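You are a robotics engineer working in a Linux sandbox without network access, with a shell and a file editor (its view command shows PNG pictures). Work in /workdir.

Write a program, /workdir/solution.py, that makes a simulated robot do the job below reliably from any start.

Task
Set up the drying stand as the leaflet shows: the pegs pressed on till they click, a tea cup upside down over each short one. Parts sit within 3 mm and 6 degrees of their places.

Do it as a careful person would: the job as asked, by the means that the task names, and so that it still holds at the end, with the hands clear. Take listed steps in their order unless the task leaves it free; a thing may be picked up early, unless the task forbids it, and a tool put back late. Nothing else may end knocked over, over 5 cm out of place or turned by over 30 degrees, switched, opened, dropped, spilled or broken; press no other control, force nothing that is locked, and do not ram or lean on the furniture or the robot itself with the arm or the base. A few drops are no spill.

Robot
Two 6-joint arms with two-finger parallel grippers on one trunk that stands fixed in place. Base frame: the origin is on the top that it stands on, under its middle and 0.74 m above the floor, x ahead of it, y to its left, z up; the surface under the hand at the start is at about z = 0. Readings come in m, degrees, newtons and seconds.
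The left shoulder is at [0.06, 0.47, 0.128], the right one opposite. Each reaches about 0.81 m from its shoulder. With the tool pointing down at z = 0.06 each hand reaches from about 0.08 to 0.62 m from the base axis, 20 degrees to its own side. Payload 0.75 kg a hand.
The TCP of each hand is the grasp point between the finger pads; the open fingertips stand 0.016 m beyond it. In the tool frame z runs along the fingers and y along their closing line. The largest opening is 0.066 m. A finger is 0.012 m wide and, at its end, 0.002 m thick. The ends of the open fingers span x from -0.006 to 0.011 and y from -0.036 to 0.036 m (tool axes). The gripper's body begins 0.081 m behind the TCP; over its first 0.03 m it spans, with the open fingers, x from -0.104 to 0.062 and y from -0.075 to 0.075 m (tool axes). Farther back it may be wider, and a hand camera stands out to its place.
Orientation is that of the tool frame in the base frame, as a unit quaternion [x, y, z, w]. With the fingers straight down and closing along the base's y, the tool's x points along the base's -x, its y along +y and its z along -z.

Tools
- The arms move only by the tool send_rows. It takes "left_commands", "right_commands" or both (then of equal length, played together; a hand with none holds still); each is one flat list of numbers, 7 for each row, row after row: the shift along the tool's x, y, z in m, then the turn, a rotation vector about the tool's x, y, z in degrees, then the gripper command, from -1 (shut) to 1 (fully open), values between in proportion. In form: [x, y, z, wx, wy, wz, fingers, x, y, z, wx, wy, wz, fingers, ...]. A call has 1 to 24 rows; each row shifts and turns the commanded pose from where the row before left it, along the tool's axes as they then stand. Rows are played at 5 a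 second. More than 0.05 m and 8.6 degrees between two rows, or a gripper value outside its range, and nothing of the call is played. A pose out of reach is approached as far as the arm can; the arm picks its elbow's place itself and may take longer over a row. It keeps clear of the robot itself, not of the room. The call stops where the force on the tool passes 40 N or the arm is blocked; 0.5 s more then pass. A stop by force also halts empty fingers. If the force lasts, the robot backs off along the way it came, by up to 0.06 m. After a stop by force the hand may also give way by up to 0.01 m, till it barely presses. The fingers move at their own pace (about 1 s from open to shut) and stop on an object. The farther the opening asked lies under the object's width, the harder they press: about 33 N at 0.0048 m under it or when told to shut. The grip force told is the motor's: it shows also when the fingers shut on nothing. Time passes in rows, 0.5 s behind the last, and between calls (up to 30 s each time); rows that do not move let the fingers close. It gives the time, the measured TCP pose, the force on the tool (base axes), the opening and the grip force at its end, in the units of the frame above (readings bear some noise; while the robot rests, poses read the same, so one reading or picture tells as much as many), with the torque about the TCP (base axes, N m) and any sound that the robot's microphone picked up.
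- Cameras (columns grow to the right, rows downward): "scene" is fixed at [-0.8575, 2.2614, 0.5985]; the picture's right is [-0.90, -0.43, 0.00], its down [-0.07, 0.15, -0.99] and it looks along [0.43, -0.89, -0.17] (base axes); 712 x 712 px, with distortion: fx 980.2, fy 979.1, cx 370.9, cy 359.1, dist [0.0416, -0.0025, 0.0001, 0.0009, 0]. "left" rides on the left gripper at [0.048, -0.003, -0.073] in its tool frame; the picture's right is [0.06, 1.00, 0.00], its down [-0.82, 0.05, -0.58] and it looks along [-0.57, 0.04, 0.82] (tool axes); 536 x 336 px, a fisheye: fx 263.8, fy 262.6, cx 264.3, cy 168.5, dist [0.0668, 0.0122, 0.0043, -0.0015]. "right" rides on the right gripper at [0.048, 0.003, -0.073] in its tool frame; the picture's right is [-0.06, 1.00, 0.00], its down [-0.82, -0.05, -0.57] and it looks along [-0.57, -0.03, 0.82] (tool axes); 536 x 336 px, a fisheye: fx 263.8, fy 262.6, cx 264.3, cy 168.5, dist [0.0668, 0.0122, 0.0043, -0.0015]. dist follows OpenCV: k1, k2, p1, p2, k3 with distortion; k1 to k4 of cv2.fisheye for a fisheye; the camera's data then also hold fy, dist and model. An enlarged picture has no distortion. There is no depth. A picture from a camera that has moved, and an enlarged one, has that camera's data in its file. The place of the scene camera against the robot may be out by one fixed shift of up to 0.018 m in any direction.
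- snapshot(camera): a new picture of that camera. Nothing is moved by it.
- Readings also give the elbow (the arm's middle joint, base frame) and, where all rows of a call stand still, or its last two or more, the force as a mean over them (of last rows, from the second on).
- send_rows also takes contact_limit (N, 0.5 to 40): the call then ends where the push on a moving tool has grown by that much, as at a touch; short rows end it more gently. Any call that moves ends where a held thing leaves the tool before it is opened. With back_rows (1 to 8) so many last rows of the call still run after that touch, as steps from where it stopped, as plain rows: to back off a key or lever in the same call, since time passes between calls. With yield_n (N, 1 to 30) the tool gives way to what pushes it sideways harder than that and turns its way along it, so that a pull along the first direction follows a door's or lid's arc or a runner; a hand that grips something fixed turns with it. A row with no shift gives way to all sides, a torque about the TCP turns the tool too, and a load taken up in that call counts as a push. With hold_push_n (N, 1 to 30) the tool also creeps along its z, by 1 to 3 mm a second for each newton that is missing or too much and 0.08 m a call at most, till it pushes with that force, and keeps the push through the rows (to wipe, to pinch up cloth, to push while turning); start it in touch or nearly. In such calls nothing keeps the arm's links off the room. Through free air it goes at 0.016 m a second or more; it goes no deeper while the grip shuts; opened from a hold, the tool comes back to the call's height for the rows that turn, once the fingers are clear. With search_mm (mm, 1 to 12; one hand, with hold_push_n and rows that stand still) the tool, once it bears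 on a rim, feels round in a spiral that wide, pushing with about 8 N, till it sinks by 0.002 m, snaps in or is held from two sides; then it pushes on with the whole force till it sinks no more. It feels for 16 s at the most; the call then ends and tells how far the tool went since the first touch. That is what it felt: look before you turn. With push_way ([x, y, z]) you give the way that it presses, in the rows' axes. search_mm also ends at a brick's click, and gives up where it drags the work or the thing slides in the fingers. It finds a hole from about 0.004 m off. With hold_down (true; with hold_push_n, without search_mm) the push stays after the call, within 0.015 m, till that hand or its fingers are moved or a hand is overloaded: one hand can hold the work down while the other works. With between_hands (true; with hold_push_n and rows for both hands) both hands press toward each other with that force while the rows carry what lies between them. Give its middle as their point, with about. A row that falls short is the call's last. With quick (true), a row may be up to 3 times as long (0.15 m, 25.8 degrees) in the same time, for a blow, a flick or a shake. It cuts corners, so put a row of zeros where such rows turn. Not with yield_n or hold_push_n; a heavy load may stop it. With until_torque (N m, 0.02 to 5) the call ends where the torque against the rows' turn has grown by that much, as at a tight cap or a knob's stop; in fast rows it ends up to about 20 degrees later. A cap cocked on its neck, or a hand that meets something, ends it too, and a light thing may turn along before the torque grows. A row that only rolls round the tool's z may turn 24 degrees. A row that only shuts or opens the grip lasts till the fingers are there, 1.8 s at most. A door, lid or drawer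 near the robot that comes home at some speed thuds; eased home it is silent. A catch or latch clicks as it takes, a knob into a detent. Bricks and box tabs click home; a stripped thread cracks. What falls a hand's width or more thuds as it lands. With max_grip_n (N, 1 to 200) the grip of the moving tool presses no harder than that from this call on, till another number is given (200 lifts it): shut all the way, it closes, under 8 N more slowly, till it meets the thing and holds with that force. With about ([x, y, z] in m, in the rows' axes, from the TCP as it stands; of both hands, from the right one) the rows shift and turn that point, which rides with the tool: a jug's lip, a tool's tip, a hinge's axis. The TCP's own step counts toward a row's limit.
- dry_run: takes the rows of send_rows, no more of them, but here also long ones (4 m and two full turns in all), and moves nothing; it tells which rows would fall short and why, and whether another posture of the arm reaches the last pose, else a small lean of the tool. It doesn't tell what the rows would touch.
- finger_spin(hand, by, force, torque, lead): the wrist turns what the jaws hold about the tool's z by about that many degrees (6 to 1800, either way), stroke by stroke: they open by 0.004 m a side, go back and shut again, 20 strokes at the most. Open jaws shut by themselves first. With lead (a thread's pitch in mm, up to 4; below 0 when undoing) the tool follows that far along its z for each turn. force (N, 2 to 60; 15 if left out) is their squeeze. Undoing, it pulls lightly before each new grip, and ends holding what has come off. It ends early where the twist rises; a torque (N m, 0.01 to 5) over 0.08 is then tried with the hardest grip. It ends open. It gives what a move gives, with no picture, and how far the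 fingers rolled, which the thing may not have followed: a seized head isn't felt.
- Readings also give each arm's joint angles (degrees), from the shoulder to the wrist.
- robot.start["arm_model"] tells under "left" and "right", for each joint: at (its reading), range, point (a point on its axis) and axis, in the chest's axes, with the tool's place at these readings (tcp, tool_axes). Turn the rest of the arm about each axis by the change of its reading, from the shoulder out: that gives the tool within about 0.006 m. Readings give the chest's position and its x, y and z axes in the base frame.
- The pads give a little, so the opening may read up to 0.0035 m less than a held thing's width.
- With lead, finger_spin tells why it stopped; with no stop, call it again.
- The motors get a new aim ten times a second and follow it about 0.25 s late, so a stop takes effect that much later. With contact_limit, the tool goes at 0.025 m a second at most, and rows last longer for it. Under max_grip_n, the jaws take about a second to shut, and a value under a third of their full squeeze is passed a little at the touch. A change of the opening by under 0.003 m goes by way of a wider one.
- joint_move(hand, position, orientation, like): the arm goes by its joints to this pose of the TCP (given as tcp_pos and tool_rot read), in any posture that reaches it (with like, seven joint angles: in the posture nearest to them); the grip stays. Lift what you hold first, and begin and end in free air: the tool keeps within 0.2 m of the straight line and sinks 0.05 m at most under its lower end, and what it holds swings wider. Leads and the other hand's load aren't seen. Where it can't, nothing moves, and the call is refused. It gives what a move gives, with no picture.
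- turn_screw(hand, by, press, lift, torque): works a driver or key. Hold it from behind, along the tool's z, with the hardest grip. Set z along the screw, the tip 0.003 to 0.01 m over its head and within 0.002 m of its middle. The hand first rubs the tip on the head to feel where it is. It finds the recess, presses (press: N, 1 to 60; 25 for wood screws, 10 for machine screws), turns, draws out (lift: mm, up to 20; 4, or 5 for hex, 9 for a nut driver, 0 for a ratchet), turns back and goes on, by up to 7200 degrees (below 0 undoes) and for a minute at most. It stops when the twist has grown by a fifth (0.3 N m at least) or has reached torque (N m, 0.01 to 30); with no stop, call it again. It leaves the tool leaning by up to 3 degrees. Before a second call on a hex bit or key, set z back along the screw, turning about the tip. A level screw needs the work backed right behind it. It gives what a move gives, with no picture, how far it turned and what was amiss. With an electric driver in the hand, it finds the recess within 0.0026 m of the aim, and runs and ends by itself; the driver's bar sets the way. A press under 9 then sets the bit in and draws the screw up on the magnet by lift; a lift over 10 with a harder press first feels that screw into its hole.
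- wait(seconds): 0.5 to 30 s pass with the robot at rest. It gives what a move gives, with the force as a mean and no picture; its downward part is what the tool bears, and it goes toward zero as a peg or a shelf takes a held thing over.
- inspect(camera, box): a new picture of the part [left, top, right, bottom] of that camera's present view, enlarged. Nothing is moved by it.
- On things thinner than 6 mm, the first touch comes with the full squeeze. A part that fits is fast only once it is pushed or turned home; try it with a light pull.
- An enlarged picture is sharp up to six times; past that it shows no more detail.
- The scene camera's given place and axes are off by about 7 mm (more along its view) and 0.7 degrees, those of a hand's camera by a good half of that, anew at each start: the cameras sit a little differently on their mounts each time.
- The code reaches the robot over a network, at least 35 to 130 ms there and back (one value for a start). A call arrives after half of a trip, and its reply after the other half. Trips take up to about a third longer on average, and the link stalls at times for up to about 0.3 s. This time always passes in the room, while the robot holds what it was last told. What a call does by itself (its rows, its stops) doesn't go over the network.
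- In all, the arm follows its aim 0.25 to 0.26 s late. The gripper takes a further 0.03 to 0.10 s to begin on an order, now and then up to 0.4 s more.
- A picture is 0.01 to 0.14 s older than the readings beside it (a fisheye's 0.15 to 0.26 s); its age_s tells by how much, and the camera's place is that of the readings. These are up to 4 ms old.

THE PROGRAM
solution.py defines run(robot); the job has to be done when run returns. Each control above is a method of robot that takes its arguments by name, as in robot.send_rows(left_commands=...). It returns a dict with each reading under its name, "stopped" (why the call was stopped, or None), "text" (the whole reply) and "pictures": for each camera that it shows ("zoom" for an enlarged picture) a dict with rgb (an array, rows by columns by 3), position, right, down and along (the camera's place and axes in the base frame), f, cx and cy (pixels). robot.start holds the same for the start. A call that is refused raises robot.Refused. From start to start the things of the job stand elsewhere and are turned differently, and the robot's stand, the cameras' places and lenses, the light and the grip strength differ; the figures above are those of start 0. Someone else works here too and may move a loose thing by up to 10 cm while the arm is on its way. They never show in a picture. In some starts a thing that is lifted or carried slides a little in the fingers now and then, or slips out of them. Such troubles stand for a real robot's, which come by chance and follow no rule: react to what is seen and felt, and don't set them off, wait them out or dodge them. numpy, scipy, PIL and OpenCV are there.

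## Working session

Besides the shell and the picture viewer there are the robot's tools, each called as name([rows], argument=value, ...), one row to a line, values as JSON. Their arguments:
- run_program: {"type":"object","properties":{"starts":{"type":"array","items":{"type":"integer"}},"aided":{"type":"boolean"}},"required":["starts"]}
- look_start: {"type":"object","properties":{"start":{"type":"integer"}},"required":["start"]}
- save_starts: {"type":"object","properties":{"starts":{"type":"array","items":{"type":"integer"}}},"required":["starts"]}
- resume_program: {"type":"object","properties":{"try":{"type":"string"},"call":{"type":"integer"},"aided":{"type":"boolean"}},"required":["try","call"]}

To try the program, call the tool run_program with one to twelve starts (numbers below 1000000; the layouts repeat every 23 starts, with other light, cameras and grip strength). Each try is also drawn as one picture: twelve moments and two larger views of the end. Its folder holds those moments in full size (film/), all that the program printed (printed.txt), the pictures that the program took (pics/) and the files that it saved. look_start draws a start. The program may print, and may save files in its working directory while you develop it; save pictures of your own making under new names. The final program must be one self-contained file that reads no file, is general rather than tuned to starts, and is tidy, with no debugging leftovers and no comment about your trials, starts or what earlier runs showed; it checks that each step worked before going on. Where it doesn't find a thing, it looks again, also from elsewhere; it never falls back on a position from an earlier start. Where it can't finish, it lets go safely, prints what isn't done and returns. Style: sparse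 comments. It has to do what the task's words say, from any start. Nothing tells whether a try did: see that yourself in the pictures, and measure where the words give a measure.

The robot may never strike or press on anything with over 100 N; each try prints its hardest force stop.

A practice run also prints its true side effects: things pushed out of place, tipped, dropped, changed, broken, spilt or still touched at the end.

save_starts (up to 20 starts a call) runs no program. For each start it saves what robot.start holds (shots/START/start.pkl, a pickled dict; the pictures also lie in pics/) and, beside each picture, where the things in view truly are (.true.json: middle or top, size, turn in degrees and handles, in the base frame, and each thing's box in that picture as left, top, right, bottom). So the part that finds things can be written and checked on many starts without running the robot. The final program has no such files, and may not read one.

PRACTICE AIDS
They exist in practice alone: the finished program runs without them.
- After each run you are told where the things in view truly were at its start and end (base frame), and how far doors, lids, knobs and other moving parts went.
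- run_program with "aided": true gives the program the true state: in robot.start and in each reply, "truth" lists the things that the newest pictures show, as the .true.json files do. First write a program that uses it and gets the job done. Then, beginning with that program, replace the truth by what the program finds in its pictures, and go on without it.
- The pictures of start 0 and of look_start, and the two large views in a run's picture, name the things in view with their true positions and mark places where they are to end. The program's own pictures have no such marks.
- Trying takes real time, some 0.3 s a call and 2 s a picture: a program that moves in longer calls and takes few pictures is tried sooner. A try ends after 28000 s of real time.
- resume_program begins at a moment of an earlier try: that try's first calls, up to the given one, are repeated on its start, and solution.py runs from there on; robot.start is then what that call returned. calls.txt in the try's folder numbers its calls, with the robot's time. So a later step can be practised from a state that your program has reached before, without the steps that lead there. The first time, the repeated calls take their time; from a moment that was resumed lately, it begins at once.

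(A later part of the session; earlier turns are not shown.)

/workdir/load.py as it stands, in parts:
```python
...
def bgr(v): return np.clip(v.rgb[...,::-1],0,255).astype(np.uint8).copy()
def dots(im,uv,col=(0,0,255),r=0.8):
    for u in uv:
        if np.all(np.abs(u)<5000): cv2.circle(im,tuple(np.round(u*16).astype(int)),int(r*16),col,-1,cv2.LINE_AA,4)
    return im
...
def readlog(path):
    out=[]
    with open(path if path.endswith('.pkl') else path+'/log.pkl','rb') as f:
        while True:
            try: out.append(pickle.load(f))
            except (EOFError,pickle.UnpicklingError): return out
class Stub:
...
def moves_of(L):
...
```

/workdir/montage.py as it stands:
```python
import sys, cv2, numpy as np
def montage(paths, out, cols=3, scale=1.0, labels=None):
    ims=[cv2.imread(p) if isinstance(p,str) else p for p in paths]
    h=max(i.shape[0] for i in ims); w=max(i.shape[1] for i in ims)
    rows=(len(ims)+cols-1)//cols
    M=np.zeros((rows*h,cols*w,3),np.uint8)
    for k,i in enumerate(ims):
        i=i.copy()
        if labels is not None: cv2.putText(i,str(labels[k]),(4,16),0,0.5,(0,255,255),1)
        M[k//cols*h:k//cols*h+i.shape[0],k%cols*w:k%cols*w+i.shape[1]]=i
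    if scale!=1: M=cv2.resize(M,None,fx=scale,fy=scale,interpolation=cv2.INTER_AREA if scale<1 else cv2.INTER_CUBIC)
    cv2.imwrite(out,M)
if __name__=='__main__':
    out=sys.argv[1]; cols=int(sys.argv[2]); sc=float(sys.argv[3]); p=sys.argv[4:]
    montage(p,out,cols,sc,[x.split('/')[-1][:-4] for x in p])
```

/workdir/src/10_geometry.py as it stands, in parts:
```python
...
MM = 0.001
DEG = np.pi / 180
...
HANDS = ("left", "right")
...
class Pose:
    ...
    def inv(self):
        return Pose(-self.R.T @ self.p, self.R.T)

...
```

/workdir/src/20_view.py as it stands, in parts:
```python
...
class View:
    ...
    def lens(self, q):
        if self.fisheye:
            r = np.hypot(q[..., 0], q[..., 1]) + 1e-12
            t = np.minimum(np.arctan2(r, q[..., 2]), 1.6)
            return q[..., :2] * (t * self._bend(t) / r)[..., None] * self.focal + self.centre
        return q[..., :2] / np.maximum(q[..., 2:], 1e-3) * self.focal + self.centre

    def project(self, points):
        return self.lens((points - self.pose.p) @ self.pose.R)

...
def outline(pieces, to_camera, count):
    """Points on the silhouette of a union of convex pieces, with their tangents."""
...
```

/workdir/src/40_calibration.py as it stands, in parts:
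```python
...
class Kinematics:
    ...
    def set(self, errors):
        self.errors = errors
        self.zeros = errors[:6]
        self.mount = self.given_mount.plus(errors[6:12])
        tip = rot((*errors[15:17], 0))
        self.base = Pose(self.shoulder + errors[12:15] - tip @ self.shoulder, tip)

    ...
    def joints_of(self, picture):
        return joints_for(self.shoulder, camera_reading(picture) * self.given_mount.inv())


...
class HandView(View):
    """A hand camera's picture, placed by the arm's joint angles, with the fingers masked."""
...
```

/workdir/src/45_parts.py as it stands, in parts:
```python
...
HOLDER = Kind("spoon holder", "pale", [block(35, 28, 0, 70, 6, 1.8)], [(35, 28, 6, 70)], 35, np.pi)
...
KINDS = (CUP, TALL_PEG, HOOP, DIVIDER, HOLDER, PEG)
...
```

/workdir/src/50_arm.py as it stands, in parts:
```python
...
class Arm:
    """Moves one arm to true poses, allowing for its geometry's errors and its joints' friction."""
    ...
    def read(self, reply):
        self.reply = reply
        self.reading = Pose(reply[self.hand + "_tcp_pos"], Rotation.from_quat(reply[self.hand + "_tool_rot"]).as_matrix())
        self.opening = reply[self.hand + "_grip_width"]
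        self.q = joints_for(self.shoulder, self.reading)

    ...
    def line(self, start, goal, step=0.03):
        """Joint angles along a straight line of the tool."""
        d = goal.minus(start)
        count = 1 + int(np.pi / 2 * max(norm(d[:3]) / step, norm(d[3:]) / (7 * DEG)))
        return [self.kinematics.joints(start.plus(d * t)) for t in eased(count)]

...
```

```bash
cd /workdir; export OMP_NUM_THREADS=1 OPENBLAS_NUM_THREADS=1; cat > t28.py <<'E'
exec(open('load.py').read())
for d in ('runs/011_start9','runs/011_start13'):
    M=moves_of(readlog(d))
    for i,m in enumerate(M):
        if 'heard' in m['r']['text']:
            print([l for l in m['r']['text'].split('\n') if 'heard' in l],m['r'].get('heard'))
            for n in M[i-2:i+2]: print('   ',n['r']['time_s'],n['r'][n['h']+'_tcp_pos'][2],n['r'][n['h']+'_contact_force'],(n['A'][-1]-n['q1'])[1:3]/DEG,'S' if n['stop'] else '')
E
python t28.py; grep -A14 "^short" runs/011_start13/trace.txt | grep -E "short|entry|seat|push" | cut -c1-110 | sed 's/  */ /g'; grep -A17 "^tall" runs/011_start9/trace.txt | grep -c push
```

```text
['heard: snap'] snap
    28.6 0.0709 [2.0, -1.7, 5.5] [-0.24  0.18] 
    30.1 0.0629 [1.8, -0.9, 11.8] [ 0.46 -0.09] 
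    31.1 0.0594 [7.5, -9.3, 7.3] [0.1  0.23] 
    32.1 0.0591 [7.5, -7.7, 10.0] [1.23 0.58] 
['heard: snap'] snap
    67.1 0.0643 [4.2, 3.5, 12.7] [-0.14 -0.02] 
    68.1 0.0642 [4.6, 2.4, 9.9] [-0.25  0.27] 
    69.1 0.06 [6.3, 6.7, 12.8] [0.22 0.39] 
    70.1 0.06 [3.5, 4.0, 17.7] [1.1  1.32] 
['heard: snap'] snap
    97.2 0.0722 [1.7, -0.1, 11.2] [1.32 0.79] 
    98.2 0.072 [3.2, 3.9, 10.3] [1.32 0.6 ] 
    99.2 0.0686 [-3.1, -2.3, 10.5] [1.64 0.94] 
    100.2 0.0679 [8.2, 6.8, 25.5] [2.53 1.44] 
['heard: snap'] snap
    128.7 0.0654 [7.7, 3.9, 10.2] [1.24 0.55] 
    129.7 0.0652 [9.3, 5.0, 13.5] [1.79 1.09] 
    130.7 0.0619 [14.2, 9.8, 18.2] [2.09 1.28] 
    131.7 0.0609 [16.4, 9.5, 27.2] [2.92 1.76] 
['heard: snap'] snap
    32.4 0.0538 [8.7, 9.1, 11.8] [0.75 0.83] 
    33.4 0.0522 [12.1, 12.4, 15.8] [1.39 1.29] 
    34.4 0.0522 [15.9, 17.5, 22.4] [2.26 1.78] 
    35.5 0.0519 [4.9, 5.5, 0.1] [2.92 2.27] S
['heard: snap'] snap
    67.7 0.0703 [0.5, 1.4, 13.2] [1.33 0.92] 
    68.7 0.0693 [0.5, 1.0, 7.9] [1.16 0.77] 
    69.7 0.0666 [7.9, 6.2, 12.7] [1.71 1.  ] 
    70.7 0.0662 [14.1, 10.5, 25.2] [2.6  1.46] 
['heard: snap'] snap
    99.3 0.0648 [7.7, 3.9, 11.4] [1.15 0.71] 
    100.3 0.0632 [11.2, 6.0, 12.1] [1.68 0.97] 
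    101.3 0.0612 [15.4, 8.6, 22.2] [2.2  1.38] 
    102.3 0.0609 [19.8, 10.0, 30.1] [2.98 1.84] 
['heard: snap'] snap
    127.3 0.0637 [1.2, -0.4, 14.5] [1.36 0.66] 
    128.3 0.0633 [2.7, 1.4, 9.3] [1.2  0.42] 
    129.3 0.061 [8.8, 3.2, 13.3] [1.49 0.84] 
    130.3 0.0602 [9.8, 3.6, 19.9] [2.31 1.12] 
short peg right cost 0.3 lean -15 turn 0 [0.311 0.053 0.002]
 entry None [-0.3 -0.2 13.5 0.1 0. -0.2] [ 0.12 -0.3 -0.04 -0.33 -0.08 0.12] [4.2, 3.4, 6.0] []
 seat None [ 0.7 0.3 6.7 0.3 -0.5 0. ] [ 0.09 0.41 -0.03 -0.18 -0.25 0.12] [0.1, 0.4, 12.7] []
 push 4 None [ 0.8 0.1 6.5 0.2 -0.6 0.3] [-0.04 0.18 0.22 0.25 0.63 0.08] [1.4, 0.8, 6.8] []
 push 10 None [-0.4 -0.6 5.3 -0.1 -0.3 0.2] [-0.03 0.75 0.83 0.25 0.71 -0.01] [8.7, 9.1, 11.8] []
 push 16 None [-0.9 -0.7 3.7 -0.2 -0.2 0.2] [-0.03 1.39 1.29 0.54 1.45 -0.09] [12.1, 12.4, 15.8] []
short peg right cost 0.0 lean 0 turn 0 [ 0.12 -0.145 0.002]
 entry None [ 0.1 -0.3 14.2 -0.2 -0.3 -0.1] [ 0.18 0.82 0.56 -0. -0.46 0.16] [3.9, 3.6, 6.1] []
 seat None [ 0.1 -0.2 6.1 0.1 -0.1 -0. ] [-0.02 1.33 0.92 0.24 -1.18 -0.33] [0.5, 1.4, 13.2] []
 push 4 None [ 0.3 -0.3 5.1 0.1 -0.1 -0. ] [ 0.08 1.16 0.77 0.13 -0.11 -0.05] [0.5, 1.0, 7.9] []
 push 10 None [ 0.1 -0.3 2.3 0.3 0. -0.1] [ 0.17 1.71 1. -0.09 0.18 0.02] [7.9, 6.2, 12.7] []
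 push 16 None [ 0.5 -1.2 1.9 0.3 0. -0.1] [ 0.2 2.6 1.46 0.15 -0.02 0.04] [14.1, 10.5, 25.2] []
 push 22 None [ 0.7 -1.3 2. 0.6 -0.1 -0.1] [0.13 3.29 1.91 0.13 0.03 0.02] [17.5, 14.1, 31.8] []
short peg right cost 0.0 lean 0 turn 0 [ 0.229 -0.043 0.001]
 entry None [-0.1 -0.5 14.6 -0.1 0.2 0. ] [ 0.25 0.78 0.5 -0.4 -0.57 0.37] [4.1, 1.8, 5.1] []
 seat None [ 0.2 -0.5 5.8 -0.2 -0.5 0.1] [ 0.05 1.49 0.55 0.08 -1. 0.07] [1.7, 0.1, 13.8] []
 push 4 None [ 0.2 -0.6 5.4 -0.2 -0.5 0.1] [ 0.1 1.15 0.71 0. -0.17 0.01] [7.7, 3.9, 11.4] []
 push 10 None [ 0.5 -0.5 3.9 -0.1 -0.7 0.1] [ 0.08 1.68 0.97 0.13 0.28 -0.01] [11.2, 6.0, 12.1] []
 push 16 None [ 0.8 -1.5 1.9 -0.1 -0.7 0.2] [0.22 2.2 1.38 0.18 0.26 0.15] [15.4, 8.6, 22.2] []
 push 22 None [ 1.1 -1.6 1.7 -0.1 -0.9 0.3] [0.06 2.98 1.84 0.42 0.3 0.07] [19.8, 10.0, 30.1] []
short peg right cost 0.0 lean 0 turn 0 [0.213 0.02 0.002]
 entry None [ 0.3 -0.1 15.2 -0.3 -0.2 -0.1] [ 0.15 0.86 0.26 -0.15 -0.09 0.09] [1.5, 0.6, 5.5] []
 seat None [ 0.4 -0.3 5.5 0. -0.1 0.1] [ 0.05 1.36 0.66 0.26 -0.88 -0.27] [1.2, -0.4, 14.5] []
 push 4 None [ 0.4 -0.5 5. 0.2 -0.1 0.1] [ 0.17 1.2 0.42 -0.1 0.14 0.03] [2.7, 1.4, 9.3] []
 push 10 None [ 0.5 -0.6 2.7 0.2 0. 0.1] [ 0.14 1.49 0.84 0.01 0.33 -0.01] [8.8, 3.2, 13.3] []
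 push 16 None [ 0.5 -1.1 1.8 0.5 0. 0.1] [ 0.25 2.31 1.12 -0.1 0.33 0.15] [9.8, 3.6, 19.9] []
 push 22 None [ 0.5 -1.4 1.6 0.6 0.1 0.1] [ 0.18 2.8 1.7 -0. 0.12 0.04] [14.0, 5.3, 30.5] []
5
```

```bash
cd /workdir; export OMP_NUM_THREADS=1 OPENBLAS_NUM_THREADS=1; cat >> load.py <<'E'
KN={k.name:k for k in KINDS}
def load_run(d):
    """records with their views"""
    st=int(d.split('start')[-1]); L=readlog(d); arms={h:Arm(Stub(L[0][2]),h) for h in HANDS}
    if os.path.exists(d+'/state.pkl'): c=pickle.load(open(d+'/state.pkl','rb')); gains=c['gains']
    else: c=pickle.load(open(f'/workdir/tmp/cal{st}.pkl','rb')); gains=pickle.load(open(f'/workdir/tmp/gains{st}.pkl','rb'))
    for h in HANDS: arms[h].kinematics.set(c[h])
    pics=[(kw['camera'],r['pictures'][kw['camera']]) for n,kw,r in L if n=='snapshot']
    Q=np.array([arms[h].kinematics.joints_of(p) for h,p in pics]); out=[]
    for name,kind,pose,h,q,opening in readlog(d+'/rec.pkl'):
        i=np.abs(Q-q).sum(1).argmin(); out.append((name,KN[kind],Pose(*pose),HandView(pics[i][1],gains[h],h,arms[h].kinematics,q,opening)))
    return out,Pose(*c['slab'])
def overlay(v,kind,pose,gain=1.3):
    im=np.clip(bgr(v)*gain,0,255).astype(np.uint8); tc=v.pose.inv()*pose
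    return dots(im,v.lens(tc(outline(kind.pieces,tc,60)[0])),r=0.7)
E
cat > t29.py <<'E'
exec(open('load.py').read())
R,slab=load_run(sys.argv[1]); idx=list(map(int,sys.argv[2:]))
n=-1; ims=[]; lab=[]
for name,kind,pose,v in R:
    n+=name=='pick'
    if n in idx and name in('pick','held','placed') and not (name=='held' and lab[-1].endswith('held')): ims.append(overlay(v,kind,pose)); lab.append('%d %s'%(n,name))
montage(ims,'tmp/a.png',3,1,lab)
E
python t29.py runs/011_start9 0 8 12 13
```

```text
(no output)
```

View /workdir/tmp/a.png

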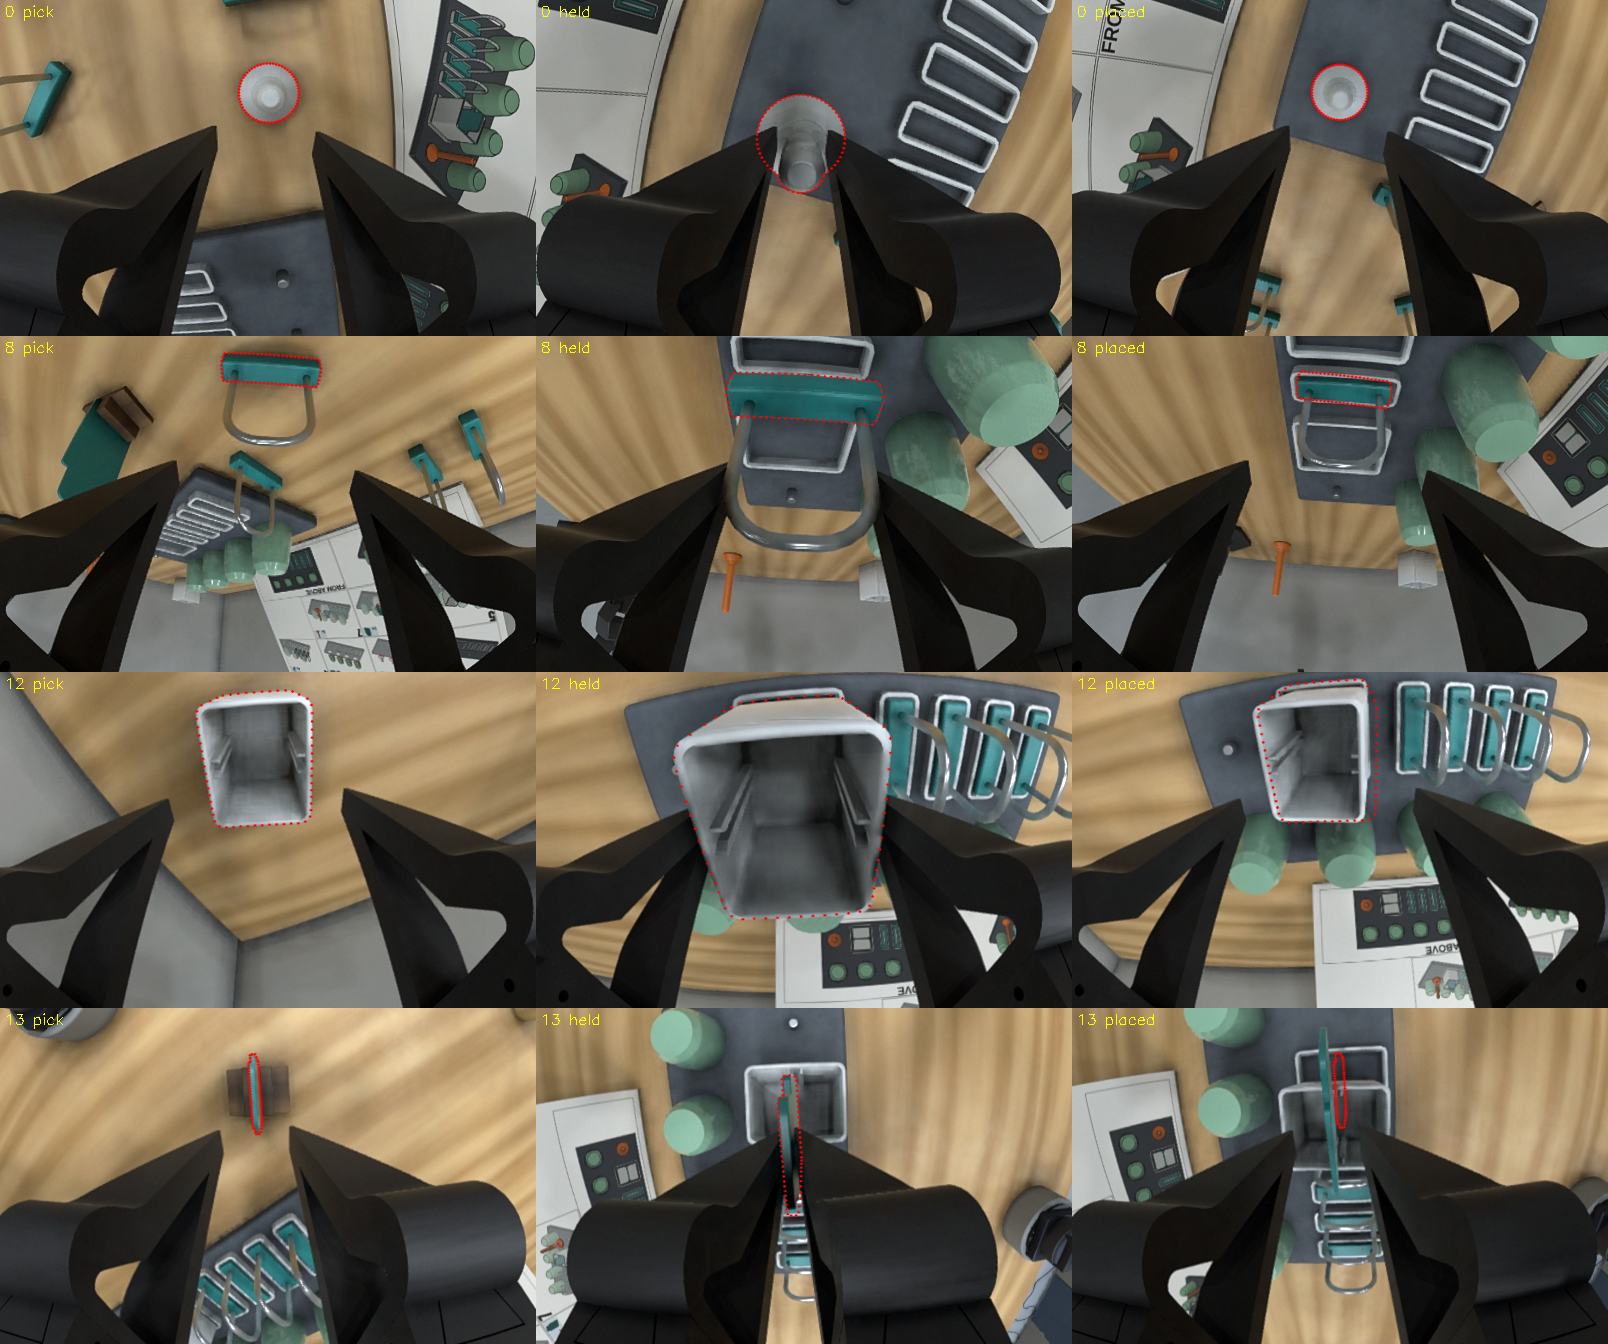

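```bash
cd /workdir; export OMP_NUM_THREADS=1 OPENBLAS_NUM_THREADS=1; cat > t30.py <<'E'
exec(open('load.py').read())
R,slab=load_run('runs/011_start9')
H=[r for r in R if r[1] is HOLDER]; ims=[]
for name,kind,pose,v in (H[1],H[0]):
  for side in (1,-1):
    # rectified view of the plane y = side*Y
    for Y in (25.5,22.5):
        xs,zs=np.arange(-20,20,0.1),np.arange(75,-1,-0.15)
        P=np.stack(np.broadcast_arrays(xs[None],side*Y,zs[:,None]),-1)*MM
        im=cv2.remap(np.clip(bgr(v)*1.6,0,255).astype(np.uint8),v.project(pose(P)).astype('f4'),None,cv2.INTER_CUBIC)
        for x in (-5,0,5): cv2.line(im,(int((x+20)*10),0),(int((x+20)*10),30),(0,0,255))
        for z in range(0,71,10): cv2.line(im,(0,int((75-z)/.15)),(60,int((75-z)/.15)),(0,0,255)); cv2.putText(im,str(z),(2,int((75-z)/.15)-2),0,0.4,(0,255,255))
        ims.append(im)
v=H[1][3]; big=cv2.resize(np.clip(bgr(v)*1.6,0,255).astype(np.uint8)[50:220,140:370],None,fx=3,fy=3,interpolation=cv2.INTER_CUBIC)
montage(ims[:4],'tmp/a.png',4); a=cv2.imread('tmp/a.png'); big=cv2.resize(big,(690,a.shape[0])); cv2.imwrite('tmp/a.png',np.hstack([a[:,np.r_[0:300,500:700,900:1100,1300:1500]],big]))
E
python t30.py
```

```text
(no output)
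```

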